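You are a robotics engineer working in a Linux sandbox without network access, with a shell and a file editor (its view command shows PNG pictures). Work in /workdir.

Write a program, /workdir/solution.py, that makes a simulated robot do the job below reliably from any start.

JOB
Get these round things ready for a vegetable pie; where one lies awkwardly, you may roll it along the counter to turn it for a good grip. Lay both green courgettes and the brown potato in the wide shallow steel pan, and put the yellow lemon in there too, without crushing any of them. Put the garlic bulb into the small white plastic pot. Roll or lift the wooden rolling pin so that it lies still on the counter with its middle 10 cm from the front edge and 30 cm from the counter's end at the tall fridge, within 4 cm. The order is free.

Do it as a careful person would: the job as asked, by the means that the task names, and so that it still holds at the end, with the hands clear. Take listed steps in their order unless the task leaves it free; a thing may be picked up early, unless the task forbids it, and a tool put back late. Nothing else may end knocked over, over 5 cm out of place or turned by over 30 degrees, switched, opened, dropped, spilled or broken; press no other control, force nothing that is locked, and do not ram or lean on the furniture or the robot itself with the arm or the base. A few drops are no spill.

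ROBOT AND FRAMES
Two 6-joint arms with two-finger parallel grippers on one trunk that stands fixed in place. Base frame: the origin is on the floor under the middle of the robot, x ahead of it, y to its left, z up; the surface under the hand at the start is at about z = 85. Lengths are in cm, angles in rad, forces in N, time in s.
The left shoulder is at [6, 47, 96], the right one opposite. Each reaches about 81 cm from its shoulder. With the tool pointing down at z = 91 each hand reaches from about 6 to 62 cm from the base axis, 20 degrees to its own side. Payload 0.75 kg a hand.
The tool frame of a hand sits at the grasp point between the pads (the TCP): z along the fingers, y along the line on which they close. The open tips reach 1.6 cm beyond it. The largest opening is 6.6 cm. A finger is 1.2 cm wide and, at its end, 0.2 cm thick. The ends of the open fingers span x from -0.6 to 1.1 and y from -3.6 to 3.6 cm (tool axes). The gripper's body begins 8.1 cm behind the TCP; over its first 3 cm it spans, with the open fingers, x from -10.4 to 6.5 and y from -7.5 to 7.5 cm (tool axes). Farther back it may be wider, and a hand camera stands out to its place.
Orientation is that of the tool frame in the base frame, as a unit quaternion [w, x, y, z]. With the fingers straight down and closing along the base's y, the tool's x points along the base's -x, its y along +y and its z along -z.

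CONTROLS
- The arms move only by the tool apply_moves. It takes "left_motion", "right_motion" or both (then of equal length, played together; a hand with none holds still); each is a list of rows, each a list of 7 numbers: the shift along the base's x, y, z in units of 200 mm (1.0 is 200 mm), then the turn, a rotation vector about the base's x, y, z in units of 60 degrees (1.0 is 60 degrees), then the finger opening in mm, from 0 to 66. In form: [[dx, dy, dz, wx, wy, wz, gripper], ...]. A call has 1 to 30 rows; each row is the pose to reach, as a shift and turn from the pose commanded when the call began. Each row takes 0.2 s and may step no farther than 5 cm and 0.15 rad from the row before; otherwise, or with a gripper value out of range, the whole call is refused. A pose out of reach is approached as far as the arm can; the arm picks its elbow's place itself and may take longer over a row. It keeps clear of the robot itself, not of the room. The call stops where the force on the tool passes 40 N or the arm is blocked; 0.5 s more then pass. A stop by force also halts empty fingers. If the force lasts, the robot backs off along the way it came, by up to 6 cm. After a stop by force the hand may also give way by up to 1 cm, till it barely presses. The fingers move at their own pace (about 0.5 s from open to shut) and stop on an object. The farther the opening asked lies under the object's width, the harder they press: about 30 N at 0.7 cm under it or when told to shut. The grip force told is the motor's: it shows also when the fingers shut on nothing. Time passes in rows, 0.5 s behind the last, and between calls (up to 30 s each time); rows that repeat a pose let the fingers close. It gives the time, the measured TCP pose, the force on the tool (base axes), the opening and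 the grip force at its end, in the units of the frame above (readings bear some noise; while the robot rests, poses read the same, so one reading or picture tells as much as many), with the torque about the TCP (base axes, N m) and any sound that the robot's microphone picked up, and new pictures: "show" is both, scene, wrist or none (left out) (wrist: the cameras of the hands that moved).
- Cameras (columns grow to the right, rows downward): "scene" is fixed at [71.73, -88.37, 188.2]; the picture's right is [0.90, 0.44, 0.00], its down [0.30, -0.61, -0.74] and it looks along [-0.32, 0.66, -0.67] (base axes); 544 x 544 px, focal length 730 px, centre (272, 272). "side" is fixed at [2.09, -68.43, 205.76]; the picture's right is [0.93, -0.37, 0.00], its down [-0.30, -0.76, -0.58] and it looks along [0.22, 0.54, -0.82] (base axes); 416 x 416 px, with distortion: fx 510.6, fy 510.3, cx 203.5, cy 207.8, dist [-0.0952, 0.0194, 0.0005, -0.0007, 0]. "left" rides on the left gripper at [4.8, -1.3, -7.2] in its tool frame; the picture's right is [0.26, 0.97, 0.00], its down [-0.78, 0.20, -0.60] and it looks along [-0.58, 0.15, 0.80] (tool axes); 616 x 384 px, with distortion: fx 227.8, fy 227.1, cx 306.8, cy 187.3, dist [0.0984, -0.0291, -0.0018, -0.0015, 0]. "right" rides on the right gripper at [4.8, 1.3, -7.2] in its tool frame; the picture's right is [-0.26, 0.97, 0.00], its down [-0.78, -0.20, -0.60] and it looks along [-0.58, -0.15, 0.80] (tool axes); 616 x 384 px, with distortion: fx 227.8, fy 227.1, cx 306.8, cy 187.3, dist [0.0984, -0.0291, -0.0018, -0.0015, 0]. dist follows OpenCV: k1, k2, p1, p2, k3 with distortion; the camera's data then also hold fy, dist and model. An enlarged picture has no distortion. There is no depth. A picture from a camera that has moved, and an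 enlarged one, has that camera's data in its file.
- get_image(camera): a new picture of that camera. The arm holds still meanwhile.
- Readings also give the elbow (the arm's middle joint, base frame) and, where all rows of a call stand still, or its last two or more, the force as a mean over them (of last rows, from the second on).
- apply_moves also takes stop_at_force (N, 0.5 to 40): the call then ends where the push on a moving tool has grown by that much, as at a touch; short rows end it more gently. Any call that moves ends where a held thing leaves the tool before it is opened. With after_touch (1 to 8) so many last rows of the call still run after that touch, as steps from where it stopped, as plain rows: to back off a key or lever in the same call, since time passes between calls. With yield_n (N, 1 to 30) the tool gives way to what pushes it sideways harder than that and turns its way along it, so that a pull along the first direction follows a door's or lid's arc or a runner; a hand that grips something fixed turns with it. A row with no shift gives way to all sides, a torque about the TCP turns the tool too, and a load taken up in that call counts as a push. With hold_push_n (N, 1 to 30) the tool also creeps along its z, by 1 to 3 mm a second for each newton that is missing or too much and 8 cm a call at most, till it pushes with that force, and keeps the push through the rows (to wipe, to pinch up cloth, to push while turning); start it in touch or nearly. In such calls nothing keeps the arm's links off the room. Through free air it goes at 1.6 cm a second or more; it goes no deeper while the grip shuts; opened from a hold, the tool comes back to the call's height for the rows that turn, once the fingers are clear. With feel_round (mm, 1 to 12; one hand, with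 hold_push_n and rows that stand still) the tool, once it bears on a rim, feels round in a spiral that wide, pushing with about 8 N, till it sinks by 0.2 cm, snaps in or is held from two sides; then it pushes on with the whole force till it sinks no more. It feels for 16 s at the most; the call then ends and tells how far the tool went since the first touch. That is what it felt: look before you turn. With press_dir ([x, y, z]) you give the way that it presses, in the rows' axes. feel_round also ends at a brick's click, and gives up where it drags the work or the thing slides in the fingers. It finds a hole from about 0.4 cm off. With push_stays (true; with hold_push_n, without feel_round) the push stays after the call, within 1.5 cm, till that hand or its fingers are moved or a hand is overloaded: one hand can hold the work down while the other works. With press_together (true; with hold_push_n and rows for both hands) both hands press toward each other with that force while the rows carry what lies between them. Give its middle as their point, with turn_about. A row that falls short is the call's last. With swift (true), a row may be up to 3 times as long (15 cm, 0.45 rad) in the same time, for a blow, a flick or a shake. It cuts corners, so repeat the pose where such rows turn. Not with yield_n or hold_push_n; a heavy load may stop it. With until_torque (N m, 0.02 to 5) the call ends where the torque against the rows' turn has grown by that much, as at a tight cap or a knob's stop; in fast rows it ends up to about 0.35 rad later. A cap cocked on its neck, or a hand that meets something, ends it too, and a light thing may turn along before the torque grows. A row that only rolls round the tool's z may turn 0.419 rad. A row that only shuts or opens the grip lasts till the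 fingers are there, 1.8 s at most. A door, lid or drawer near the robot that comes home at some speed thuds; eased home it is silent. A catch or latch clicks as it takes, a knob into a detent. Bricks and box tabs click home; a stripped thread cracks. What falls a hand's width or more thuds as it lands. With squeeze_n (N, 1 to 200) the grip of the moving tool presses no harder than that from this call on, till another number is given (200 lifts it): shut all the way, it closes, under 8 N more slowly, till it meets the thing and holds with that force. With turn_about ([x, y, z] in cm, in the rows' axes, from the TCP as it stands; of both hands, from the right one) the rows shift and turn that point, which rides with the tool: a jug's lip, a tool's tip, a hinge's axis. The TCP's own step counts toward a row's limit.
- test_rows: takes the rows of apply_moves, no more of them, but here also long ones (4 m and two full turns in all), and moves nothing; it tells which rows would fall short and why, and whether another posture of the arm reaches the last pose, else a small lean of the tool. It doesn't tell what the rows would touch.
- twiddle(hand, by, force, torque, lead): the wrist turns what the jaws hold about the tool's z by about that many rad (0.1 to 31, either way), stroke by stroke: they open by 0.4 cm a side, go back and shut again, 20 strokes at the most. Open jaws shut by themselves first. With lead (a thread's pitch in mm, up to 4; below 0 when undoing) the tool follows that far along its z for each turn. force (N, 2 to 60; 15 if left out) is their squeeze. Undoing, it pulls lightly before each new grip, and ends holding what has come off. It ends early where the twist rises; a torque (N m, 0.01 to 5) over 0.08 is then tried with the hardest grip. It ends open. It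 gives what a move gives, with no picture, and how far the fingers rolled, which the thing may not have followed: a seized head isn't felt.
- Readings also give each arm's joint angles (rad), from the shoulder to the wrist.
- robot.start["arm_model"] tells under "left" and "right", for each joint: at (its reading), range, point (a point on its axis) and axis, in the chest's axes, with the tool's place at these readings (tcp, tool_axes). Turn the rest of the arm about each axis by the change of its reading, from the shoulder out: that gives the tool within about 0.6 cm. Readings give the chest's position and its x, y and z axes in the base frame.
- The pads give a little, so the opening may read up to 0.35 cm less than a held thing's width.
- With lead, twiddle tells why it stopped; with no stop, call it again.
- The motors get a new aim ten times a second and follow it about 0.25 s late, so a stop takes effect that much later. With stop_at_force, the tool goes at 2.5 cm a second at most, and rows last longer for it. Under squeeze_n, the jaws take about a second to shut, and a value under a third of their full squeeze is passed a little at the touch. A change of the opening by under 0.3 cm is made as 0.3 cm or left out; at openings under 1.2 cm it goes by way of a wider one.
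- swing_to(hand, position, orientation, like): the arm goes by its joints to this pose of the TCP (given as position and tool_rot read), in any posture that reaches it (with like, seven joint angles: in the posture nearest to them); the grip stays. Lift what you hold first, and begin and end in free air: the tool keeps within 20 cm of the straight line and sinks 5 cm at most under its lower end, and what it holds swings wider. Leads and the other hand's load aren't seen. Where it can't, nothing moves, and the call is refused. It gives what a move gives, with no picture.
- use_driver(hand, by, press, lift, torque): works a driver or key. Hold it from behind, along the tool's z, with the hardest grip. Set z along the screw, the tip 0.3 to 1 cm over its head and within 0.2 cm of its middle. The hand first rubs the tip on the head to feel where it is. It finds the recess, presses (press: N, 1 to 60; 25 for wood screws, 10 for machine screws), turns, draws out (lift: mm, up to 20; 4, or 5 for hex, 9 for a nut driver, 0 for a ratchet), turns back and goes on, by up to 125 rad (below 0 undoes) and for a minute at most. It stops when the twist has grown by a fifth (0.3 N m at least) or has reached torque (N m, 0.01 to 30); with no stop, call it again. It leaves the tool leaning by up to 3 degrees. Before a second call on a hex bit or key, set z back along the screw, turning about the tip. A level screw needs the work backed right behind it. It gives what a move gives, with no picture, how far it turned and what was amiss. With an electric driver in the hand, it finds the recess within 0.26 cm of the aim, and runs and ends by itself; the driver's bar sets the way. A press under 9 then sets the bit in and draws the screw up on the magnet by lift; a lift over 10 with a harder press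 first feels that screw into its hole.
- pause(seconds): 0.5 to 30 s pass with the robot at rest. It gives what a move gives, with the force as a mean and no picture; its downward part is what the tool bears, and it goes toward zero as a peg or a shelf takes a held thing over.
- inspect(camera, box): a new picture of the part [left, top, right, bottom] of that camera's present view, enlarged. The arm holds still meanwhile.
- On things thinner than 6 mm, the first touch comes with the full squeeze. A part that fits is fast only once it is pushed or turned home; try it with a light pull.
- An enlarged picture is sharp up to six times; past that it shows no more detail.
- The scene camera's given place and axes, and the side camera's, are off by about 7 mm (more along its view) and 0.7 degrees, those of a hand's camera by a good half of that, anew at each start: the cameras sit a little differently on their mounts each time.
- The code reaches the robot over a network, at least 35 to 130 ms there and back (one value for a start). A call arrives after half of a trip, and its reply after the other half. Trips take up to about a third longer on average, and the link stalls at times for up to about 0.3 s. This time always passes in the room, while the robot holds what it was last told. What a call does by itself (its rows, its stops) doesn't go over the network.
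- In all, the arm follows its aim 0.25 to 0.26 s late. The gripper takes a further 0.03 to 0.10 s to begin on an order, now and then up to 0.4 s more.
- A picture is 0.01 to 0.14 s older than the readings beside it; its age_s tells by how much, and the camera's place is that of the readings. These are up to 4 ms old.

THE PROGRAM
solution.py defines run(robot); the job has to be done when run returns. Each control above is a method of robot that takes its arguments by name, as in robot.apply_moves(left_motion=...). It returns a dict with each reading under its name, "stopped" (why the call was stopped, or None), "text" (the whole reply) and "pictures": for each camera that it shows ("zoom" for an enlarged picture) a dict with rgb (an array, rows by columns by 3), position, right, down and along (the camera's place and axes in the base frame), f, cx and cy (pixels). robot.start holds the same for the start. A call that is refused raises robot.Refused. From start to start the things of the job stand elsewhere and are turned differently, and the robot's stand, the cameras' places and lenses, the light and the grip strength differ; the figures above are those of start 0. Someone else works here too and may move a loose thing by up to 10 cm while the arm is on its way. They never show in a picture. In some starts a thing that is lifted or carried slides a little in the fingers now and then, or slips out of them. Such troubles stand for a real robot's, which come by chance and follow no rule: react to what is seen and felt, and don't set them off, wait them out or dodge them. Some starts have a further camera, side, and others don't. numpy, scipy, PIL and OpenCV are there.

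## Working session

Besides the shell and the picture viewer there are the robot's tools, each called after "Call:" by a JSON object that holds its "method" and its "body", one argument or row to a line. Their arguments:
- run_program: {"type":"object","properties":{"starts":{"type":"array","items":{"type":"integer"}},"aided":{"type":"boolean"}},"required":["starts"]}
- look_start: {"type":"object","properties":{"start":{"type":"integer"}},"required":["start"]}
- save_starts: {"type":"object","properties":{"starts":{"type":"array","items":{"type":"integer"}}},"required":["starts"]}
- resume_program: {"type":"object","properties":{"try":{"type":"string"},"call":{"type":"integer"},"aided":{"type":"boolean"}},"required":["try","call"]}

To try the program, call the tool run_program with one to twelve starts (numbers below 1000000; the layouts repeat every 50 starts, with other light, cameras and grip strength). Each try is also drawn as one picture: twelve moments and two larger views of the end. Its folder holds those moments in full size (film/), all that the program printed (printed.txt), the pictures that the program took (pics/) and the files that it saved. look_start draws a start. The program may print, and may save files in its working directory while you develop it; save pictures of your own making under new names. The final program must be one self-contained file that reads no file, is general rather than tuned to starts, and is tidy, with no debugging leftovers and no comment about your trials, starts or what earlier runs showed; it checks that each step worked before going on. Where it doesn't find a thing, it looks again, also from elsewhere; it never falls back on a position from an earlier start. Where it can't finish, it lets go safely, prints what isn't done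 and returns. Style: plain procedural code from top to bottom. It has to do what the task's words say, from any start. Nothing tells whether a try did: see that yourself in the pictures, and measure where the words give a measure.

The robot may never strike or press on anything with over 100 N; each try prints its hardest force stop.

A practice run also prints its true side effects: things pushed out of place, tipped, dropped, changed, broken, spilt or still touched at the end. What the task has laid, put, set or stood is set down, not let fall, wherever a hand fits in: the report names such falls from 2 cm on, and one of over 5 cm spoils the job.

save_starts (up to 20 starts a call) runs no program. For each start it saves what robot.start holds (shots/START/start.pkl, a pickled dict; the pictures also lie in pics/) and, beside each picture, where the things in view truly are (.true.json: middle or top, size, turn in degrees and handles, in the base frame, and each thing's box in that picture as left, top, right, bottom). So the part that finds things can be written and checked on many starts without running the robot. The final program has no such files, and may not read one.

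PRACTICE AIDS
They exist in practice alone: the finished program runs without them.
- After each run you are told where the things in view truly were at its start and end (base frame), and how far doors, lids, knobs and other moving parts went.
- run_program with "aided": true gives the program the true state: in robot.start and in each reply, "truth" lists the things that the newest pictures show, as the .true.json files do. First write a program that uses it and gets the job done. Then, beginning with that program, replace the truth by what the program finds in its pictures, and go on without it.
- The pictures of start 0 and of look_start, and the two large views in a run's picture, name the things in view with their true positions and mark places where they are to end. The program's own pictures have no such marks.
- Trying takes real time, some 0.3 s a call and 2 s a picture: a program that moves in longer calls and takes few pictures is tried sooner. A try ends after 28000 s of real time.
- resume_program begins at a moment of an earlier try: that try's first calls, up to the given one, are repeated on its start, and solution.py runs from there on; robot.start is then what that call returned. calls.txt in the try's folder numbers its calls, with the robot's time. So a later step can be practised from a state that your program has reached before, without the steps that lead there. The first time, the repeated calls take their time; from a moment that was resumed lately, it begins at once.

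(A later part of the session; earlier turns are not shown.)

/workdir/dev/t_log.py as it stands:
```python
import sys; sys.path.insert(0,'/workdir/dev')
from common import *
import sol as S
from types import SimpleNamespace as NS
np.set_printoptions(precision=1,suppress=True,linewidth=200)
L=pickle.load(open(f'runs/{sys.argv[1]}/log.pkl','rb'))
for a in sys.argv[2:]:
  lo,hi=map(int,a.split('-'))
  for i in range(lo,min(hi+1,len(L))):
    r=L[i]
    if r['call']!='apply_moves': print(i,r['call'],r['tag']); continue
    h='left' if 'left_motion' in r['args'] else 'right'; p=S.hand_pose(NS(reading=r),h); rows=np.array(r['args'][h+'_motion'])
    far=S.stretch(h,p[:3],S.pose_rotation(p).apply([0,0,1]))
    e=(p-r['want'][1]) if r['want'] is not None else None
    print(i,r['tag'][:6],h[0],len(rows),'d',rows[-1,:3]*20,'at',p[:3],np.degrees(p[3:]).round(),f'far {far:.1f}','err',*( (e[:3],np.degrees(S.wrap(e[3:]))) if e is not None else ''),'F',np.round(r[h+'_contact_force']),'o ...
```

Call:
{"method": "run_program", "body": {
  "starts": [3,4,7,10,13,15,16,19],
  "aided": true
}}

```text
start 3: the program ran to its end; ended at 623 s after 278 calls; force stops 2, the hardest at 43 N; side effects: none; picture: runs/009_start3/film.png
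truly, at the start (base frame, cm): courgette middle [51.1, -12.4, 87.1], turned 62.0 degrees; wide steel pan middle [47.3, 15.9, 88.2], turned -88.0 degrees; courgette middle [48.9, 40.3, 87.1], turned -12.0 degrees; unpeeled potato middle [26.9, 53.8, 87.4], turned -50.0 degrees; garlic middle [38.5, 47.1, 87.1], turned -80.0 degrees; deli pot middle [57.7, 54.6, 88.1], turned -28.0 degrees; lemon middle [36.4, -22.0, 87.6], turned -179.0 degrees; rolling pin middle [24.4, 22.5, 87.6], turned -89.0 degrees; cooled counter top top [61.0, -35.0, 85.0], turned -90.0 degrees; mince portion middle [56.0, -43.0, 88.9], turned -174.0 degrees; mince portion middle [56.0, -53.0, 88.9], turned 67.0 degrees; mince portion middle [56.0, -63.0, 88.9], turned 56.0 degrees; wiping cloth middle [35.2, -75.1, 85.0], its own corners [[21.3, -64.4, 85.1], [24.2, -88.2, 85.1], [48.2, -85.5, 85.1], [45.4, -61.8, 85.1]], 100% lying open; burger bun middle [68.7, 45.6, 87.1]; prep board middle [61.0, -53.0, 85.9], turned -88.0 degrees
truly, at the end (base frame, cm): courgette middle [25.9, -2.1, 86.7], turned 91.0 degrees; wide steel pan middle [46.3, 14.9, 88.2], turned -90.0 degrees; courgette middle [45.8, 15.9, 87.5], turned 12.0 degrees; unpeeled potato middle [50.2, 8.1, 87.8], turned -61.0 degrees; garlic middle [58.1, 55.7, 87.4], turned -13.0 degrees; deli pot middle [57.8, 54.8, 88.1], turned -29.0 degrees; lemon middle [43.2, 5.3, 87.9], turned -138.0 degrees; rolling pin middle [28.1, 31.1, 87.5], turned -89.0 degrees; cooled counter top top [61.0, -35.0, 85.0], turned -90.0 degrees
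truly, parts that move: top cold drawer slides from 0 (shut) to 460 (open) mm: 0 at the start, 0 to 0 on the way, 0 at the end
gar:l0.0 sec:l0.1 STOP 89 potato stopped in row 9 (left hand): the force on the tool passed its limit a
pot:l0.5 FAIL@91 pot:l0.5 lem:r3.1 FAIL@145 lem:r3.0 rol:l4.5 rol:l3.5 fir*:r2.8 FAIL@226 fir*:r2.8 FAIL@241 STOP 253 first courgette stopped in row 4 (right hand): the force on the tool passed its limit 
fir*:r2.8 FAIL@255 fir*:r2.8

start 4: the program ran to its end; ended at 462 s after 234 calls; force stops 3, the hardest at 40 N; side effects: none; picture: runs/009_start4/film.png
truly, at the start (base frame, cm): courgette middle [57.6, -10.7, 87.1], turned 171.0 degrees; wide steel pan middle [61.4, 10.5, 88.2], turned 3.0 degrees; courgette middle [63.4, 32.4, 87.1], turned 162.0 degrees; unpeeled potato middle [39.7, 49.5, 87.4], turned 83.0 degrees; garlic middle [47.8, 43.4, 87.1], turned -115.0 degrees; deli pot middle [67.8, 48.0, 88.1], turned -81.0 degrees; lemon middle [41.1, -14.5, 87.6], turned 101.0 degrees; rolling pin middle [38.0, 14.6, 87.6], turned -90.0 degrees; cooled counter top top [71.0, -40.0, 85.0], turned -90.0 degrees; mince portion middle [66.0, -48.0, 88.9], turned -174.0 degrees
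truly, at the end (base frame, cm): courgette middle [60.6, 10.2, 87.1], turned -34.0 degrees; wide steel pan middle [60.6, 13.3, 88.2], turned -4.0 degrees; courgette middle [64.0, 17.3, 87.5], turned 147.0 degrees; unpeeled potato middle [50.4, 19.4, 87.8], turned -5.0 degrees; garlic middle [68.0, 48.4, 87.5], turned -14.0 degrees; deli pot middle [67.0, 48.2, 88.1], turned -80.0 degrees; lemon middle [51.1, 8.6, 87.9], turned 172.0 degrees; rolling pin middle [38.8, 24.9, 87.5], turned -90.0 degrees; cooled counter top top [71.0, -40.0, 85.0], turned -90.0 degrees
truly, parts that move: top cold drawer slides from 0 (shut) to 460 (open) mm: 0 at the start, 0 to 0 on the way, 0 at the end
STOP 41 potato stopped in row 10 (left hand): the force on the tool passed its limit 
pot:l1.0 FAIL@43 pot:l1.0 gar:l1.0 sec:l2.6 rol:l0.6 STOP 141 lemon stopped in row 4 (right hand): the force on the tool passed its limit 
lem*:r4.4 lem:l2.4 STOP 198 first courgette stopped in row 17 (right hand): the force on the tool passed its limit
fir*:r7.7 fir:l3.2

start 7: the program crashed; ended at 482 s after 246 calls; force stops 1, the hardest at 40 N; side effects: rolling pin on the floor; picture: runs/009_start7/film.png
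truly, at the start (base frame, cm): courgette middle [51.1, -17.2, 87.1], turned -39.0 degrees; wide steel pan middle [60.1, 7.5, 88.2], turned 0.0 degrees; courgette middle [51.3, 36.7, 87.1], turned 3.0 degrees; unpeeled potato middle [34.0, 49.3, 87.4], turned -105.0 degrees; garlic middle [46.1, 50.4, 87.1], turned -4.0 degrees; deli pot middle [55.7, 50.4, 88.1], turned 98.0 degrees; lemon middle [37.5, -20.9, 87.6], turned -99.0 degrees; rolling pin middle [32.4, 16.0, 87.6], turned 81.0 degrees; cooled counter top top [66.0, -40.0, 85.0], turned -90.0 degrees; mince portion middle [61.0, -48.0, 88.9], turned -174.0 degrees; mince portion middle [61.0, -58.0, 88.9], turned 67.0 degrees
truly, at the end (base frame, cm): courgette middle [63.7, 11.5, 87.1], turned 153.0 degrees; wide steel pan middle [59.4, 6.9, 88.2], turned 1.0 degrees; courgette middle [59.0, 5.4, 87.5], turned -10.0 degrees; unpeeled potato middle [50.0, 13.9, 87.8], turned 155.0 degrees; garlic middle [53.5, 49.4, 87.4], turned 16.0 degrees; deli pot middle [54.2, 49.3, 88.1], turned 87.0 degrees; lemon middle [52.5, 1.0, 87.9], turned -89.0 degrees; rolling pin middle [8.7, 38.9, 2.6], turned 136.0 degrees; cooled counter top top [66.0, -40.0, 85.0], turned -90.0 degrees
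truly, parts that move: top cold drawer slides from 0 (shut) to 460 (open) mm: 0 at the start, 0 to 0 on the way, 0 at the end
gar:l0.0 pot:l1.7 STOP 101 potato stopped in row 4 (left hand): the force on the tool passed its limit a
pot:l2.1 FAIL@111 pot:l2.0 sec:l3.1 lem:r5.7 fir*:r6.6 FAIL@193 fir*:r6.6 fir:l4.6 solution.py:713: RuntimeWarning: invalid value encountered in sqrt
  excess = np.linalg.norm(wrist[:2]) - np.sqrt(reach ** 2 - wrist[2] ** 2)
Traceback (most recent call last):
  File "solution.py", line 1013, in run
    ok=do_transfer(job,**st); print(f"{st['name'][:3]}{'*'*st.get('relay',0)}:{st['hand'][0]}{st['cost']:.1f}"+('' if ok else f' FAIL@{len(robot.log)}'),end=' ')
  File "solution.py", line 941, in do_transfer
    if not take(job, name, hand, grasp):
           ~~~~^^^^^^^^^^^^^^^^^^^^^^^^
  File "solution.py", line 884, in take
    if not (travel(job, hand, backed_off(hand, grasp, 13), show="wrist") and look_closely(job, name, hand)):
            ~~~~~~^^^^^^^^^^^^^^^^^^^^^^^^^^^^^^^^^^^^^^^^^^^^^^^^^^^^^^
  File "solution.py", line 975, in g
    job.robot.want=(hand,np.array(pose,float)); r=f(job,hand,pose,*a,**k); job.robot.want=None; return r
                                                  ~^^^^^^^^^^^^^^^^^^^^^^
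  File "solution.py", line 787, in travel
    if play(job, hand, arch(hand, job.aim[hand])[::-1] + arch(hand, pose) + [pose], slower * step, show):
       ~~~~^^^^^^^^^^^^^^^^^^^^^^^^^^^^^^^^^^^^^^^^^^^^^^^^^^^^^^^^^^^^^^^^^^^^^^^^^^^^^^^^^^^^^^^^^^^^^
  File "solution.py", line 771, in play
    poses = np.vstack([swing(hand, start, end, step) for start, end in zip(starts, waypoints)])
                       ~~~~~^^^^^^^^^^^^^^^^^^^^^^^^
  File "solution.py", line 760, in swing
    turns = pose_rotation(poses)
  File "solution.py", line 415, in pose_rotation
    return Rotation.from_euler("ZXY", poses[..., 3:]) * DOWN
           ~~~~~~~~~~~~~~~~~~~~~~~~~~~~~~~~~~~~~~~~~~~^~~~~~
  File "scipy/spatial/transform/_rotation.pyx", line 2692, in scipy.spatial.transform._rotation.Rotation.__mul__
  File "scipy/spatial/transform/_rotation.pyx", line 870, in scipy.spatial.transform._rotation.Rotation.__init__
ValueError: Found zero norm quaternions in `quat`.

start 10: the program ran to its end; ended at 413 s after 210 calls; force stops 1, the hardest at 40 N; side effects: none; picture: runs/009_start10/film.png
truly, at the start (base frame, cm): courgette middle [63.0, -24.1, 87.1], turned -99.0 degrees; wide steel pan middle [64.3, 5.9, 88.2], turned -91.0 degrees; courgette middle [45.4, 22.5, 87.1], turned 86.0 degrees; unpeeled potato middle [33.4, 42.6, 87.4], turned -26.0 degrees; garlic middle [44.4, 43.5, 87.1], turned 171.0 degrees; deli pot middle [56.3, 39.1, 88.1], turned 167.0 degrees; lemon middle [44.7, -36.4, 87.6], turned 145.0 degrees; rolling pin middle [35.0, 6.5, 87.6], turned -96.0 degrees; cooled counter top top [71.0, -45.0, 85.0], turned -90.0 degrees; wiping cloth middle [45.2, -85.1, 85.0], its own corners [[31.3, -74.4, 85.1], [34.2, -98.2, 85.1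], [58.2, -95.5, 85.1], [55.4, -71.8, 85.1]], 100% lying open; mince portion middle [66.0, -63.0, 88.9], turned 67.0 degrees; mince portion middle [66.0, -73.0, 88.9], turned 56.0 degrees; mince portion middle [66.0, -53.0, 88.9], turned -174.0 degrees; prep board middle [71.0, -63.0, 85.9], turned -88.0 degrees; mince portion middle [76.0, -63.0, 88.9], turned -101.0 degrees; mince portion middle [76.0, -53.0, 88.9], turned 175.0 degrees
truly, at the end (base frame, cm): courgette middle [66.0, 13.3, 87.1], turned -33.0 degrees; wide steel pan middle [63.8, 6.0, 88.2], turned -92.0 degrees; courgette middle [63.2, 6.5, 87.5], turned 164.0 degrees; unpeeled potato middle [56.5, 13.6, 87.8], turned -9.0 degrees; garlic middle [56.7, 39.0, 87.4], turned 157.0 degrees; deli pot middle [56.3, 39.4, 88.1], turned 170.0 degrees; lemon middle [61.8, -4.2, 87.9], turned -128.0 degrees; rolling pin middle [38.8, 20.0, 87.6], turned -89.0 degrees; cooled counter top top [71.0, -45.0, 85.0], turned -90.0 degrees
truly, parts that move: top cold drawer slides from 0 (shut) to 460 (open) mm: 0 at the start, 0 to 0 on the way, 0 at the end
STOP 42 garlic stopped in row 5 (left hand): the held thing left the tool; the comman
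gar:l0.0 FAIL@44 gar:l0.0 pot:l1.9 rol:l1.7 sec:l8.4 STOP 149 lemon stopped in row 7 (right hand): the force on the tool passed its limit 
lem:r8.9 fir*:r10.6 fir:l7.4

start 13: the program ran to its end; ended at 465 s after 221 calls; force stops 0; side effects: none; picture: runs/009_start13/film.png
truly, at the start (base frame, cm): courgette middle [50.8, -35.0, 87.1], turned 4.0 degrees; wide steel pan middle [59.7, -13.9, 88.2], turned -4.0 degrees; courgette middle [48.9, 13.5, 87.1], turned 171.0 degrees; unpeeled potato middle [28.9, 13.1, 87.4], turned 69.0 degrees; garlic middle [38.3, 26.8, 87.1], turned 76.0 degrees; deli pot middle [66.1, 14.9, 88.1], turned 176.0 degrees; lemon middle [42.7, -47.1, 87.6], turned -102.0 degrees; rolling pin middle [29.1, -27.2, 87.6], turned -89.0 degrees; cooled counter top top [66.0, -45.0, 85.0], turned -90.0 degrees
truly, at the end (base frame, cm): courgette middle [58.4, -36.1, 86.7], turned 53.0 degrees; wide steel pan middle [61.7, -16.1, 88.2], turned 5.0 degrees; courgette middle [51.9, 13.0, 87.1], turned 168.0 degrees; unpeeled potato middle [38.4, 14.3, 87.4], turned 32.0 degrees; garlic middle [38.3, 26.8, 87.1], turned 76.0 degrees; deli pot middle [66.1, 14.9, 88.1], turned 176.0 degrees; lemon middle [52.7, -21.2, 87.9], turned 179.0 degrees; rolling pin middle [49.1, -47.6, 87.6], turned -81.0 degrees; cooled counter top top [66.0, -45.0, 85.0], turned -90.0 degrees
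truly, parts that move: top cold drawer slides from 0 (shut) to 460 (open) mm: 0 at the start, 0 to 0 on the way, 0 at the end
lem:r0.4 pot:r1.6 FAIL@67 pot:r1.6 FAIL@81 pot:r1.6 STOP 104 first courgette stopped in row 19 (right hand): the arm was blocked (hand on something
fir:r1.7 FAIL@106 fir:r2.5 FAIL@119 fir:r2.5 FAIL@133 fir:r2.5 FAIL@150 fir:r2.5 FAIL@167 fir:r2.5 FAIL@184 fir:r2.5 FAIL@201 fir:r2.5 FAIL@218

start 15: the program ran to its end; ended at 445 s after 209 calls; force stops 2, the hardest at 52 N; side effects: none; picture: runs/009_start15/film.png
truly, at the start (base frame, cm): courgette middle [40.3, -27.9, 87.1], turned -93.0 degrees; wide steel pan middle [58.4, 3.4, 88.2], turned 9.0 degrees; courgette middle [54.5, 25.5, 87.1], turned -179.0 degrees; unpeeled potato middle [29.0, 32.8, 87.4], turned 101.0 degrees; garlic middle [44.7, 40.0, 87.1], turned -14.0 degrees; deli pot middle [54.4, 42.3, 88.1], turned 37.0 degrees; lemon middle [30.4, -43.5, 87.6], turned -142.0 degrees; rolling pin middle [33.0, 0.6, 87.6], turned -90.0 degrees; cooled counter top top [66.0, -35.0, 85.0], turned -90.0 degrees
truly, at the end (base frame, cm): courgette middle [57.1, -1.6, 87.5], turned -156.0 degrees; wide steel pan middle [58.4, 3.4, 88.2], turned 9.0 degrees; courgette middle [61.7, 7.4, 87.5], turned 160.0 degrees; unpeeled potato middle [49.6, 7.5, 87.8], turned 160.0 degrees; garlic middle [54.1, 42.5, 87.4], turned -29.0 degrees; deli pot middle [54.2, 42.5, 88.1], turned 36.0 degrees; lemon middle [48.5, 0.7, 87.9], turned -172.0 degrees; rolling pin middle [35.1, 30.3, 87.5], turned -90.0 degrees; cooled counter top top [66.0, -35.0, 85.0], turned -90.0 degrees
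truly, parts that move: top cold drawer slides from 0 (shut) to 460 (open) mm: 0 at the start, 0 to 0 on the way, 0 at the end
gar:l0.0 pot:l1.2 STOP 91 lemon stopped in row 13 (right hand): the force on the tool passed its limit
lem:r3.8 FAIL@93 lem:r3.8 sec:l4.0 rol:l0.1 FAIL@153 STOP 168 rolling pin stopped in row 3 (left hand): the force on the tool passed its limit a
rol:l0.0 fir:r5.1

start 16: the program ran to its end; ended at 462 s after 227 calls; force stops 1, the hardest at 40 N; side effects: none; picture: runs/009_start16/film.png
truly, at the start (base frame, cm): courgette middle [51.8, -28.3, 87.1], turned 12.0 degrees; wide steel pan middle [60.5, -7.2, 88.2], turned -1.0 degrees; courgette middle [49.2, 14.0, 87.1], turned -173.0 degrees; unpeeled potato middle [30.9, 34.6, 87.4], turned -147.0 degrees; garlic middle [42.5, 36.5, 87.1], turned 128.0 degrees; deli pot middle [54.4, 29.8, 88.1], turned 169.0 degrees; lemon middle [42.6, -39.2, 87.6], turned -169.0 degrees; rolling pin middle [33.0, -1.8, 87.6], turned -90.0 degrees; cooled counter top top [66.0, -35.0, 85.0], turned -90.0 degrees; wiping cloth middle [40.2, -75.1, 85.0], its own corners [[26.3, -64.4, 85.1], [29.2, -88.2, 85.1], [53.2, -85.5, 85.1], [50.3, -61.8, 85.1]], 100% lying open; mince portion middle [61.0, -63.0, 88.9], turned 56.0 degrees; mince portion middle [61.0, -53.0, 88.9], turned 67.0 degrees; prep board middle [66.0, -53.0, 85.9], turned -88.0 degrees; mince portion middle [61.0, -43.0, 88.9], turned -174.0 degrees; burger press ram middle [74.0, -89.0, 105.8], slid to -0.0 (shut 0.0, open 9.7); mince portion middle [71.0, -53.0, 88.9], turned -101.0 degrees
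truly, at the end (base frame, cm): courgette middle [55.5, -8.4, 87.5], turned 11.0 degrees; wide steel pan middle [59.3, -7.7, 88.2], turned -2.0 degrees; courgette middle [60.1, -14.4, 87.1], turned 22.0 degrees; unpeeled potato middle [53.4, -1.5, 87.8], turned 85.0 degrees; garlic middle [53.9, 29.6, 87.4], turned 100.0 degrees; deli pot middle [54.3, 29.4, 88.1], turned 162.0 degrees; lemon middle [49.2, -14.1, 87.9], turned -179.0 degrees; rolling pin middle [34.8, 30.6, 87.6], turned -95.0 degrees; cooled counter top top [66.0, -35.0, 85.0], turned -90.0 degrees
truly, parts that move: burger press ram slides from 0 (shut) to 97 (open) mm: -0 at the start, -0 to -0 on the way, -0 at the end; top cold drawer slides from 0 (shut) to 460 (open) mm: 0 at the start, 0 to 0 on the way, 0 at the end
gar:l0.0 lem:r1.1 fir:r2.8 STOP 121 potato stopped in row 6 (left hand): the force on the tool passed its limit a
pot:l5.3 FAIL@131 pot:l5.0 rol:l0.3 sec*:l9.3 sec:r7.2

start 19: the program ran to its end; ended at 468 s after 242 calls; force stops 7, the hardest at 40 N; side effects: none; picture: runs/009_start19/film.png
truly, at the start (base frame, cm): courgette middle [40.3, -47.3, 87.1], turned -114.0 degrees; wide steel pan middle [55.0, -15.3, 88.2], turned -97.0 degrees; courgette middle [43.0, 9.8, 87.1], turned 0.0 degrees; unpeeled potato middle [26.3, 22.2, 87.4], turned -33.0 degrees; garlic middle [35.9, 26.5, 87.1], turned 80.0 degrees; deli pot middle [49.0, 21.3, 88.1], turned -16.0 degrees; lemon middle [28.1, -54.9, 87.6], turned -162.0 degrees; rolling pin middle [27.0, -15.7, 87.6], turned -95.0 degrees; cooled counter top top [61.0, -40.0, 85.0], turned -90.0 degrees; mince portion middle [56.0, -48.0, 88.9], turned -174.0 degrees
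truly, at the end (base frame, cm): courgette middle [55.1, -15.6, 87.1], turned 178.0 degrees; wide steel pan middle [55.0, -15.3, 88.2], turned -97.0 degrees; courgette middle [56.2, -6.9, 87.1], turned 13.0 degrees; unpeeled potato middle [36.1, 2.0, 87.4], turned 31.0 degrees; garlic middle [48.6, 22.3, 87.4], turned 27.0 degrees; deli pot middle [49.0, 21.4, 88.1], turned -16.0 degrees; lemon middle [50.1, -23.5, 87.8], turned 141.0 degrees; rolling pin middle [27.0, -15.7, 87.6], turned -95.0 degrees; cooled counter top top [61.0, -40.0, 85.0], turned -90.0 degrees
truly, parts that move: top cold drawer slides from 0 (shut) to 460 (open) mm: 0 at the start, 0 to 0 on the way, 0 at the end
gar:l0.0 lem:r0.1 STOP 99 first courgette stopped in row 4 (right hand): the force on the tool passed its limit 
fir:r0.7 FAIL@109 fir:r0.7 sec:r4.8 pot*:l2.9 pot:r0.8 FAIL@190 STOP 197 potato stopped in row 3 (right hand): the force on the tool passed its limit 
pot:r0.8 FAIL@205 STOP 212 potato stopped in row 4 (right hand): the force on the tool passed its limit 
STOP 214 potato stopped in row 7 (right hand): the force on the tool passed its limit 
pot:r0.8 FAIL@216 STOP 222 potato stopped in row 7 (right hand): the force on the tool passed its limit 
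pot:r0.8 FAIL@224 STOP 230 potato stopped in row 6 (right hand): the force on the tool passed its limit 
pot:r0.8 FAIL@232 STOP 239 potato stopped in row 7 (right hand): the force on the tool passed its limit 
pot:r0.8 FAIL@241
```

```bash
cd /workdir && python3 dev/t_log.py 009_start13 1-5 26-33 38-42 58-81 97-106 | cut -c1-190
```

```text
1  r 14 d [-23.5  -7.9   1.9] at [  7.  -25.6 112.3] [90.  1.  0.] far 42.2 err [-0.   0.4  0.3] [-0.4  1.   0.2] F [ 1. 12.  8.] op 6.6 0.0  
2  l 14 d [-20.   15.6   1.9] at [  7.   25.7 112.4] [-90.  -1.   0.] far 42.3 err [-0.  -0.3  0.4] [ 0.5 -0.9  0.4] F [  2. -11.   8.] op 6.6 0.0  
3 cal l 22 d [ 36.3  -4.3 -11.8] at [ 42.8  21.9 100.3] [72. -0. -1.] far 50.9 err [-1.2 -0.1  0.3] [-3.2 -0.  -1. ] F [-15.  11.  -7.] op 6.6 0.1  
4 cal l 1 d [ 0.7  0.3 -0.2] at [ 43.6  22.3 100.1] [75.  0. -1.] far 51.2 err [-0.4  0.3  0.1] [-0.7  0.  -0.9] F [-16.  10.  -7.] op 6.6 0.2  
5 inspect cal
26 search l 11 d [23. 12. -4.] at [ 29.7  38.1 108.5] [-21.  -1.  17.] far 44.4 err [-0.3  0.1  0.5] [-0.2 -0.8  0.1] F [-12.   4. -10.] op 0.0 15.0  
27 search l 14 d [  8. -20.   0.] at [ 35.6  20.4 111. ] [-42.  -1.  18.] far 57.3 err [-2.4  2.4  3. ] [ 0.4 -1.   1.3] F [ -8.   9. -12.] op 0.0 15.9  
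28 search l 18 d [-31.   8.   4.] at [ 35.5  20.5 111.2] [-42.  -1.  18.] far 57.2 err [28.5 -5.5 -0.8] [48.2 -0.9 18.2] F [ 20. -16.  14.] op 6.6 0.1  
29 search r 11 d [ 23. -12.  -4.] at [ 29.6 -38.1 108.2] [21.  1. 17.] far 44.2 err [-0.4 -0.1  0.2] [ 0.1  0.7 -0. ] F [-13.  -4. -10.] op 0.0 16.6  
30 search r 14 d [ 8. 20.  0.] at [ 35.6 -20.4 111. ] [42.  1. 18.] far 57.2 err [-2.4 -2.4  3. ] [-0.5  0.7  0.9] F [-12. -11. -13.] op 0.0 16.9  
31 search r 18 d [-31.  -8.   4.] at [ 35.6 -20.4 111.1] [42.  1. 18.] far 57.2 err [28.6  5.6 -0.9] [-48.4   0.7  18.1] F [18. 14.  9.] op 6.57 0.1  
32 get_image survey
33 inspect survey
38 lemon r 7 d [ 0.1 -0.1 -0.8] at [ 42.8 -46.9  90.5] [79.  3. -6.] far 40.2 err [-0.  -0.1  0. ] [ 1.   3.3 -6.4] F [17. -1. -0.] op 6.57 0.1  
39 lemon r 4 d [ 0.   0.1 -1.8] at [ 42.7 -46.9  88.8] [77. -3. -4.] far 37.7 err [-0.  -0.   0.1] [-1.4 -2.8 -3.5] F [16. -1. -1.] op 6.57 0.1  
40 lemon r 2 d [ 0.   0.  -1.3] at [ 42.9 -47.   88.5] [77. -4.  1.] far 37.6 err [ 0.1 -0.1  1. ] [-0.7 -4.4  0.7] F [ 4. -1.  7.] op 6.57 0.1  
41 lemon r 3 d [0. 0. 0.] at [ 42.9 -46.9  88.5] [77. -4.  1.] far 37.5 err F [2. 0. 8.] op 5.12 12.1  
42 lemon r 18 d [ 0.   0.  23.9] at [ 43.  -46.9 111.5] [77. -3.  1.] far 50.4 err F [-12.   0. -13.] op 5.15 11.7  
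58 inspect survey
59 inspect survey
60 potato r 13 d [ 19.6  33.2 -13.2] at [ 47.1 -18.8 110.8] [-3.  2.  1.] far 60.6 err [ 20.5 -26.   12. ] [-72.1   2.4  30.6] F [-8. -5. -3.] op 6.6 0.0  
61 potato r 21 d [-21.9  15.7 -19.4] at [25.3 -2.9 91.9] [ 73.  31. -13.] far 47.8 err [ -2.9 -14.1   0.4] [ 4.3 30.7 17.1] F [3. 4. 5.] op 6.6 0.0  
62 potato r 15 d [ 0.5  2.4 -1.7] at [25.4 -0.6 89.3] [ 94.  27. -51.] far 41.0 err [ -3.  -12.5  -0.9] [ 25.   27.4 -21.5] F [ 7.  7. -1.] op 6.6 0.1  
63 potato r 21 d [ 3.3  5.5 -0.7] at [28.   4.7 88.5] [ 66.   3. -59.] far 39.0 err [-0.8 -8.1 -0.1] [ -2.5   2.8 -29.3] F [ 6. -2.  4.] op 6.6 0.1  
64 potato r 12 d [ 2.3 -4.2 -1. ] at [28.2  4.4 88.2] [ 66.   3. -59.] far 39.0 err [-0.7 -8.9  0.7] [ -2.9   2.7 -28.5] F [ 1. -8.  2.] op 6.6 0.1  
65 potato r 3 d [0. 0. 0.] at [28.4  4.3 88.3] [ 66.   3. -58.] far 39.0 err F [ 4. -2.  3.] op 0.0 1.6  
66 potato r 3 d [0. 0. 0.] at [28.4  4.3 88.3] [ 66.   3. -58.] far 39.0 err F [ 4. -3.  2.] op 6.34 0.1  
67 park r 17 d [ 0.  -0.1 21.9] at [28.4  4.3 95.3] [ 65.   3. -57.] far 40.5 err F [ 2. -4. -8.] op 6.34 0.1  
68 park r 22 d [  2.6 -32.2   5.4] at [28.4  4.3 95.9] [ 65.   3. -58.] far 40.5 err [ 21.4  30.3 -16.1] [-25.    3.1 -57.6] F [ 4.  4. -7.] op 6.6 0.1  
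69 park r 7 d [ -6.5 -20.4   8.6] at [28.4  4.2 96.3] [ 65.   3. -58.] far 40.5 err [ 21.4  30.2 -15.7] [-25.4   3.2 -57.8] F [ 4. 12. -6.] op 6.6 0.0  
70 get_image survey
71 inspect survey
72 inspect survey
73 inspect survey
74 potato r 13 d [ 19.6  33.2 -13.2] at [28.4  4.2 96.6] [ 64.   4. -58.] far 40.5 err [ 1.8 -3.  -2.3] [ -4.6   3.6 -27.9] F [-1. -9.  0.] op 6.6 0.0  
75 potato r 7 d [-2.1  1.2 -5.1] at [28.5  4.3 96.8] [ 64.   4. -58.] far 40.7 err [ 0.3 -6.8  5.3] [ -4.7   3.7 -28.1] F [ -1. -13.   0.] op 6.6 0.0  
76 potato r 14 d [-3.6 -6.6 -6.6] at [24.9 -2.2 89.7] [ 67.  -5. -31.] far 40.0 err [ -3.5 -14.1  -0.5] [-2.  -5.1 -0.7] F [ 2.  3. -7.] op 6.6 0.0  
77 potato r 2 d [-0.2 -0.  -1.1] at [24.6 -2.2 89.5] [ 68.  -3. -30.] far 40.0 err [ -4.2 -14.9   0.9] [-1.4 -2.9 -0. ] F [-1.  3. -1.] op 6.6 0.0  
78 potato r 2 d [ 0.1  0.1 -2. ] at [24.5 -2.1 89.6] [ 68.  -3. -30.] far 40.0 err [ -4.5 -15.4   2. ] [-1.4 -2.7 -0.2] F [-3. -2.  1.] op 6.6 0.0  
79 potato r 3 d [0. 0. 0.] at [24.6 -2.  89.6] [ 68.  -2. -31.] far 40.0 err F [1. 2. 1.] op 0.0 15.5  
80 potato r 3 d [0. 0. 0.] at [24.6 -2.1 89.6] [ 68.  -3. -31.] far 40.0 err F [2. 4. 2.] op 6.27 0.1  
81 park r 12 d [-1.  -3.4 14. ] at [24.2 -3.3 92.8] [ 67.  -3. -29.] far 40.1 err F [ -0.  -2. -11.] op 6.27 0.1  
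97 potato r 3 d [0. 0. 0.] at [38.  14.1 87.4] [ 16.   6. -36.] far 60.6 err F [0. 6. 5.] op 6.57 0.0  
98 park r 17 d [-44.5 -16.6  12. ] at [-6.2 -2.2 98.7] [ 50.  -9. -19.] far 50.5 err [-13.2  23.8 -13.3] [-39.8  -9.3 -18.9] F [-7. 18.  2.] op 6.57 0.0  
99 get_image survey
100 inspect survey
101 inspect survey
102 inspect survey
103 first  r 16 d [ 39.1  -9.3 -12.5] at [ 32.1 -11.4  87. ] [-35.   5. -36.] far 44.7 err [-14.   23.9 -12.5] [-39.4   5.2 -14.5] F [ 2. 20.  2.] op 6.57 0.0  
104 first  r 21 d [ 15.1 -23.2   4.7] at [ 45.1 -29.   89.8] [-13.  -1. -28.] far 38.2 err [-4.2  6.1 -1.8] [-17.1  -1.3  -5.7] F [-12.  -8.  -1.] op 6.57 0.0 STOP 
105 first  r 3 d [0. 0. 0.] at [ 45.  -28.9  89.8] [-13.  -1. -28.] far 38.2 err F [-12.  -9.  -0.] op 6.57 0.1  
106 park r 8 d [-0.   0.   8.2] at [ 45.1 -28.7  96.6] [-13.  -3. -27.] far 41.5 err F [ -2.  -1. -10.] op 6.57 0.1  
```

View /workdir/runs/009_start13/film.png

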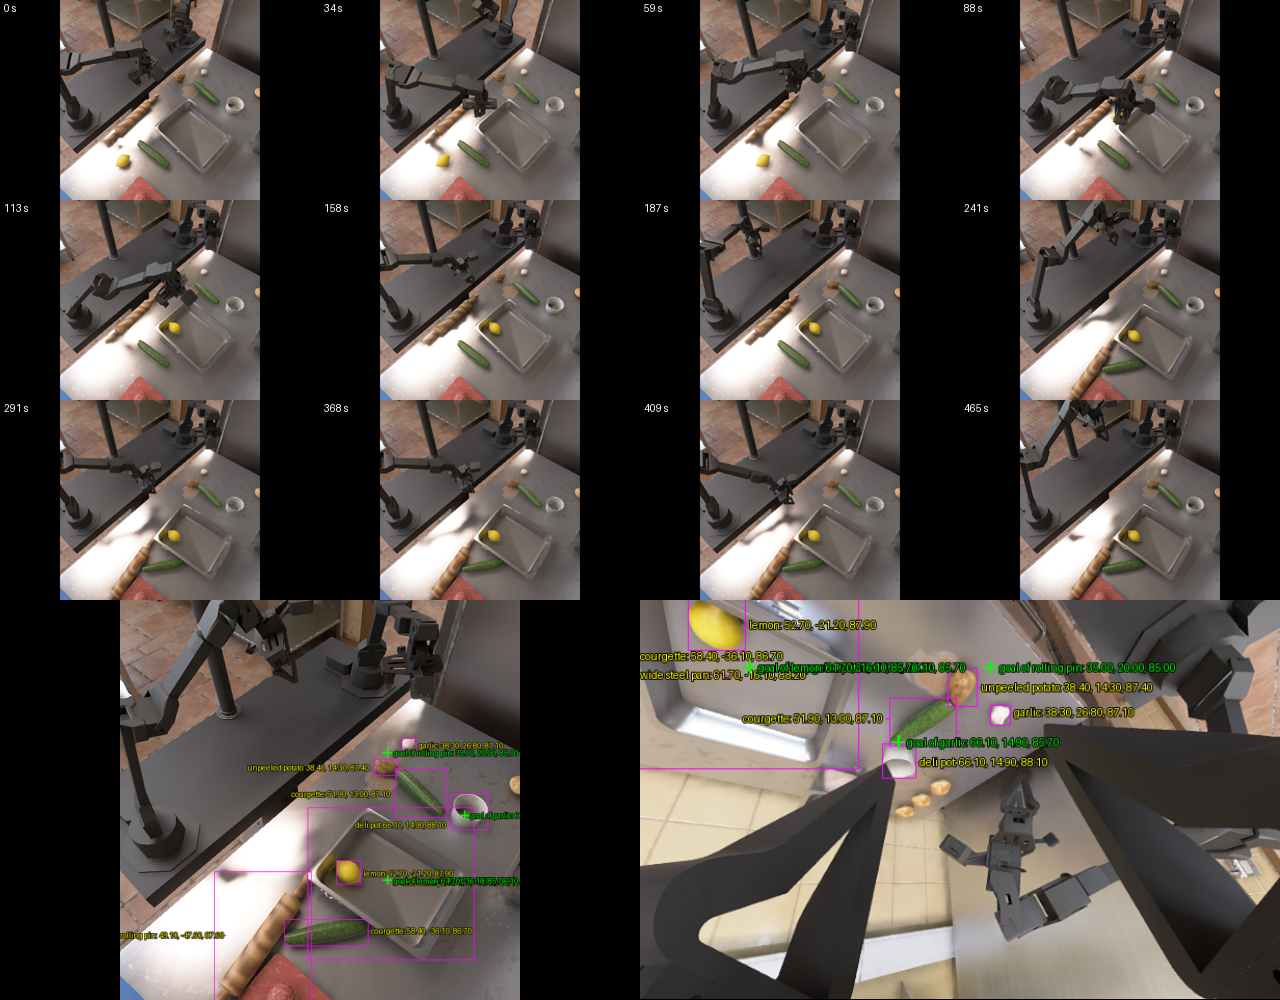

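```bash
cd /workdir; ls dev runs; wc -l dev/p_*.py; cat dev/p_0_head.py dev/p_1_camera.py
```

```text
dev:
a.jpg
b.jpg
build.sh
c.jpg
cal.pkl
common.py
explore2.py
m1.jpg
m2.jpg
mont.py
p_0_head.py
p_1_camera.py
p_2_find.py
p_3_plan.py
p_4_move.py
p_5_look.py
p_6_act.py
pnp.py
sol.py
t_cal.py
t_col.py
t_find.py
t_log.py
t_plan.py
t_show.py
t_tau.py
tail_fric.py
tail_truth.py
tips.py

runs:
002_start0
003_start1
003_start10
003_start2
003_start3
003_start4
003_start5
003_start6
003_start7
003_start8
003_start9
004_start0
004_start1
005_start0
005_start1
006_start0
006_start1
006_start2
007_start2
008_start0
008_start1
008_start2
008_start9
009_start10
009_start13
009_start15
009_start16
009_start19
009_start3
009_start4
009_start7
   88 dev/p_0_head.py
  115 dev/p_1_camera.py
  206 dev/p_2_find.py
  287 dev/p_3_plan.py
  124 dev/p_4_move.py
   43 dev/p_5_look.py
   95 dev/p_6_act.py
  958 total
"""Puts courgettes, potato and lemon in the pan, the garlic in the pot and the rolling pin on its mark.

Lengths are in cm, angles in rad. A pose of a hand is [x, y, z, yaw, roll, pitch], with the fingers
pointing down at roll = pitch = 0. A spot of a thing is [x, y, z, yaw] of its middle.
"""
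import cv2
import numpy as np
from scipy.optimize import least_squares
from scipy.spatial.transform import Rotation

HANDS = ("left", "right")
TOP = 85.0            # height of the counter
CLEAR = TOP + 13      # a height of the TCP that is clear of all things
TIP = 1.6             # the fingertips' reach beyond the TCP
UP = np.array([0.0, 0.0, 1.0])
DOWN = Rotation.from_matrix(np.diag([-1.0, 1.0, -1.0]))

PAN_RIM, PAN_FLOOR = TOP + 6.5, TOP + 0.4
PAN_HALF = (15.7, 12.65)      # half length and width to the middle of the flange
POT_RIM, POT_RADIUS = TOP + 6.1, 4.45
POT_DIP = 2.8                 # how far the fingertips go into the pot

SHOULDERS = {"left": np.array([6.0, 47, 96]), "right": np.array([6.0, -47, 96])}
WRIST, ARM = 20.0, 60.58      # from the TCP back to the wrist; from the shoulder to the wrist of the straight arm
EASY_REACH, REACH = 56.5, 59.2
WIDEST = 6.6                  # opening of the fingers
PITCHES = np.radians([12, 0, -12, -22, -30, -37])
ROLLS = np.radians([-20, -10, 0, 10, 20])
LEEWAY = 0.4                  # a vegetable that is brushed rolls aside
EASY, RELAY, NEVER = 6.0, 2.0, 1000.0     # costs
DEBUG={}

# half: half the length; radius: half the width; height: of the middle (of the rim for vessels);
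# hue, saturation: its colours; contrast: of a clear edge; slack: how well it keeps to its shape
KINDS = {
    "pan": dict(half=16.3, radius=13.2, height=6.5, hue=None, contrast=4, slack=0.3),
    "pot": dict(half=4.5, radius=4.5, height=6.1, hue=None, contrast=8, slack=0.3),
    "rolling pin": dict(half=20, radius=2.6, height=2.6, grip=2.45, squeeze=30, hue=(15, 50), saturation=0.17, contrast=8, slack=0.3),
    "courgette": dict(half=10, radius=2.1, height=2.1, grip=2.4, squeeze=18, hue=(68, 150), saturation=0.17, contrast=8, slack=0.35),
    "lemon": dict(half=3.75, radius=2.7, height=2.6, grip=2.5, squeeze=15, hue=(42, 70), saturation=0.22, contrast=10, slack=0.35),
    "potato": dict(half=3.7, radius=2.65, height=2.4, grip=2.45, squeeze=15, hue=(20, 48), saturation=0.17, contrast=8, slack=0.5),
    "garlic": dict(half=2.3, radius=2.3, height=2.1, grip=2.6, squeeze=12, hue=None, contrast=8, slack=0.5),
}
VEGETABLES = ("courgette", "potato", "lemon")
FOR_PAN = ("first courgette", "second courgette", "potato", "lemon")
MOVABLE = FOR_PAN + ("garlic", "rolling pin")
KIND_OF = {name: "courgette" if "courgette" in name else name for name in ("pan", "pot") + MOVABLE}


# ---------------------------------------------------------------- geometry

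def unit(vectors):
    return vectors / np.maximum(np.linalg.norm(vectors, axis=-1, keepdims=True), 1e-9)


def wrap(angle, period=2 * np.pi):
    return (angle + period / 2) % period - period / 2


def grid(*axes):
    """All combinations of the given values, one to a row."""
    return np.stack(np.meshgrid(*axes, indexing="ij"), -1).reshape(-1, len(axes)).astype(float)


def heading(yaw):
    return np.stack([np.cos(yaw), np.sin(yaw), np.zeros_like(yaw)], -1)


def tool_rotation(reading, hand):
    return Rotation.from_quat(np.roll(reading[hand + "_tool_rot"], -1))


def fingertips(reading, hand):
    return reading[hand + "_position"] + tool_rotation(reading, hand).apply([0.25, 0, TIP])


def pan_distance(pan, points):
    """Level distance of points from the middle of the pan's flange, below 0 inside."""
    offset = points[..., :2] - pan[:2]
    local = np.abs(np.stack([offset @ heading(pan[3])[:2], offset @ heading(pan[3] + np.pi / 2)[:2]], -1))
    beyond = local - PAN_HALF + 2.5
    return np.linalg.norm(np.maximum(beyond, 0), axis=-1) + np.minimum(beyond.max(-1), 0) - 2.5


def resting_height(kind, places, pan):
    """Height of a thing's middle where it lies on the counter or in the pan."""
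    in_pan = pan is not None and kind != "pan" and pan_distance(pan, places) < 0
    return np.where(in_pan, PAN_FLOOR, TOP) + KINDS[kind]["height"] + 0 * places[..., 0]


# ---------------------------------------------------------------- cameras

def project(picture, points):
    """Pixel coordinates of points."""
    axes = np.array([picture["right"], picture["down"], picture["along"]])
    local = (np.asarray(points, float) - picture["position"]) @ axes.T
    depth = np.maximum(local[..., 2], 0.1)
    x, y = local[..., 0] / depth, local[..., 1] / depth
    if "dist" in picture:
        k1, k2, p1, p2 = picture["dist"][:4]
        r = np.minimum(x * x + y * y, 2.8)
        gain = 1 + k1 * r + k2 * r * r
        x, y = (x * gain + 2 * p1 * x * y + p2 * (r + 2 * x * x),
                y * gain + 2 * p2 * x * y + p1 * (r + 2 * y * y))
    return np.stack([picture["f"] * x + picture["cx"],
                     picture.get("fy", picture["f"]) * y + picture["cy"]], -1)


def sample(image, pixels):
    """Interpolated values of an image at an array of pixel coordinates."""
    flat = pixels.reshape(-1, 2).astype(np.float32) - 0.5
    padded = np.zeros((len(flat) // 1024 + 1, 1024, 2), np.float32)
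    padded.reshape(-1, 2)[:len(flat)] = flat
    values = cv2.remap(image, padded, None, cv2.INTER_LINEAR, borderMode=cv2.BORDER_REPLICATE)
    return values.reshape(-1, *image.shape[2:])[:len(flat)].reshape(pixels.shape[:-1] + image.shape[2:])


def adjusted(picture, shift, turn=np.zeros(3)):
    """The picture with its camera shifted and turned."""
    rotation = Rotation.from_rotvec(turn)
    axes = {name: rotation.apply(picture[name]) for name in ("right", "down", "along")}
    return {**picture, **axes, "position": picture["position"] + shift}


def finger_shape(reading, hand, length, margin=0.0):
    """For both fingers, the corners of their last `length` cm."""
    fingers = []
    for side in (-1, 1):
        corners = []
        for height in (-margin, min(length, 4.8), length):
            taper = np.clip(height, 0, 4.8)
            for x in (-0.3 - 0.19 * taper - margin, 0.8 + 0.21 * taper + margin):
                for y in (-margin, 0.15 + 0.47 * taper + margin):
                    corners.append([x, side * (reading[hand + "_opening"] / 2 + y), TIP - height])
        fingers.append(reading[hand + "_position"] + tool_rotation(reading, hand).apply(corners))
    return fingers


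def painted(picture, solids):
    """Mask of the pixels that convex solids cover."""
    mask = np.zeros(picture["rgb"].shape[:2], np.uint8)
    for corners in solids:
        hull = cv2.convexHull(np.round(project(picture, corners) - 0.5).astype(np.int32))
        cv2.fillConvexPoly(mask, hull, 1)
    return mask


def mount_error(readings, hand):
    """How far a hand's camera sits from its nominal place (tool axes), from the fingertips' outline."""
    steps = np.linspace(0.1, 0.9, 9)[:, None]
    points, tangents, sides = [], [], []
    for side in (-1, 1):
        corners = np.array([[1.19, 4.28, TIP - 2], [0.77, 3.3, TIP], [-0.24, 3.3, TIP], [-0.58, 3.3, TIP - 2]])
        corners[:, 1] *= side
        for a, b in zip(corners[:-1], corners[1:]):
            points += list(a + steps * (b - a))
            tangents += [0.01 * (b - a)] * len(steps)
            sides += [side] * len(steps)
    points, tangents, sides = np.array(points), np.array(tangents), np.array(sides)
    best = np.zeros(3)
    for span, count, reach in ((1.3, 21, 3.0), (0.15, 7, 1.5), (0.05, 5, 1.2)):
        shifts = best + grid(*[np.linspace(-span, span, count)] * 3)
        contrast = 0
        for reading in readings:
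            picture, tcp = reading["pictures"][hand], reading[hand + "_position"]
            to_base = tool_rotation(reading, hand).as_matrix().T
            light = np.log(cv2.GaussianBlur(picture["rgb"].max(2).astype(np.float32), (0, 0), 1) + 10)
            along = project(picture, tcp + (points + tangents) @ to_base) - project(picture, tcp + points @ to_base)
            outward = reach * unit(along)[:, ::-1] * [-1, 1] * sides[:, None]
            pixels = project(picture, tcp + (points - shifts[:, None]) @ to_base)
            step = sample(light, pixels + outward) - sample(light, pixels - outward)
            contrast = contrast + np.clip(step, -0.2, 0.9).mean(1)
        best = shifts[contrast.argmax()]
    return best


def fingertip_pixel(hand, opened, shut, first, second):
    """Where the shut fingertips show in a scene picture, from what changed as they shut; None if unclear."""
    before, after = (cv2.GaussianBlur(p["rgb"].astype(np.float32), (0, 0), 1.2) for p in (first, second))
    after *= np.median((before + 5) / (after + 5))
    changed = np.clip(np.abs(after - before).max(2) / 10, 0, 1) - 0.5

    def covered(length, margin=0.0):
        return painted(second, finger_shape(opened, hand, length, margin) + finger_shape(shut, hand, length, margin))

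    inside, around = covered(3.5), covered(2.5, 0.6) & (1 - covered(8))
    left, top, width, height = cv2.boundingRect(inside | around)
    template = (inside / inside.sum() - around / around.sum())[top:top + height, left:left + width]
    _, match, _, place = cv2.minMaxLoc(cv2.matchTemplate(changed, template.astype(np.float32), cv2.TM_CCORR))
    if match < 0.3:
        return None
    return project(second, fingertips(shut, hand)) + place - (left, top)


def scene_error(sightings):
    """The scene camera's shift and turn that best explain (picture, point, pixel) sightings."""
    def misfit(error):
        misses = [(project(adjusted(picture, error[:3], error[3:]), point) - pixel)
                  * np.linalg.norm(point - picture["position"]) / picture["f"] / 0.4
                  for picture, point, pixel in sightings]
        return np.concatenate(misses + [error[:3] / 0.6, error[3:] / 0.01])
    error = least_squares(misfit, np.zeros(6), x_scale=[1] * 3 + [0.01] * 3).x
    return error[:3], error[3:]
```

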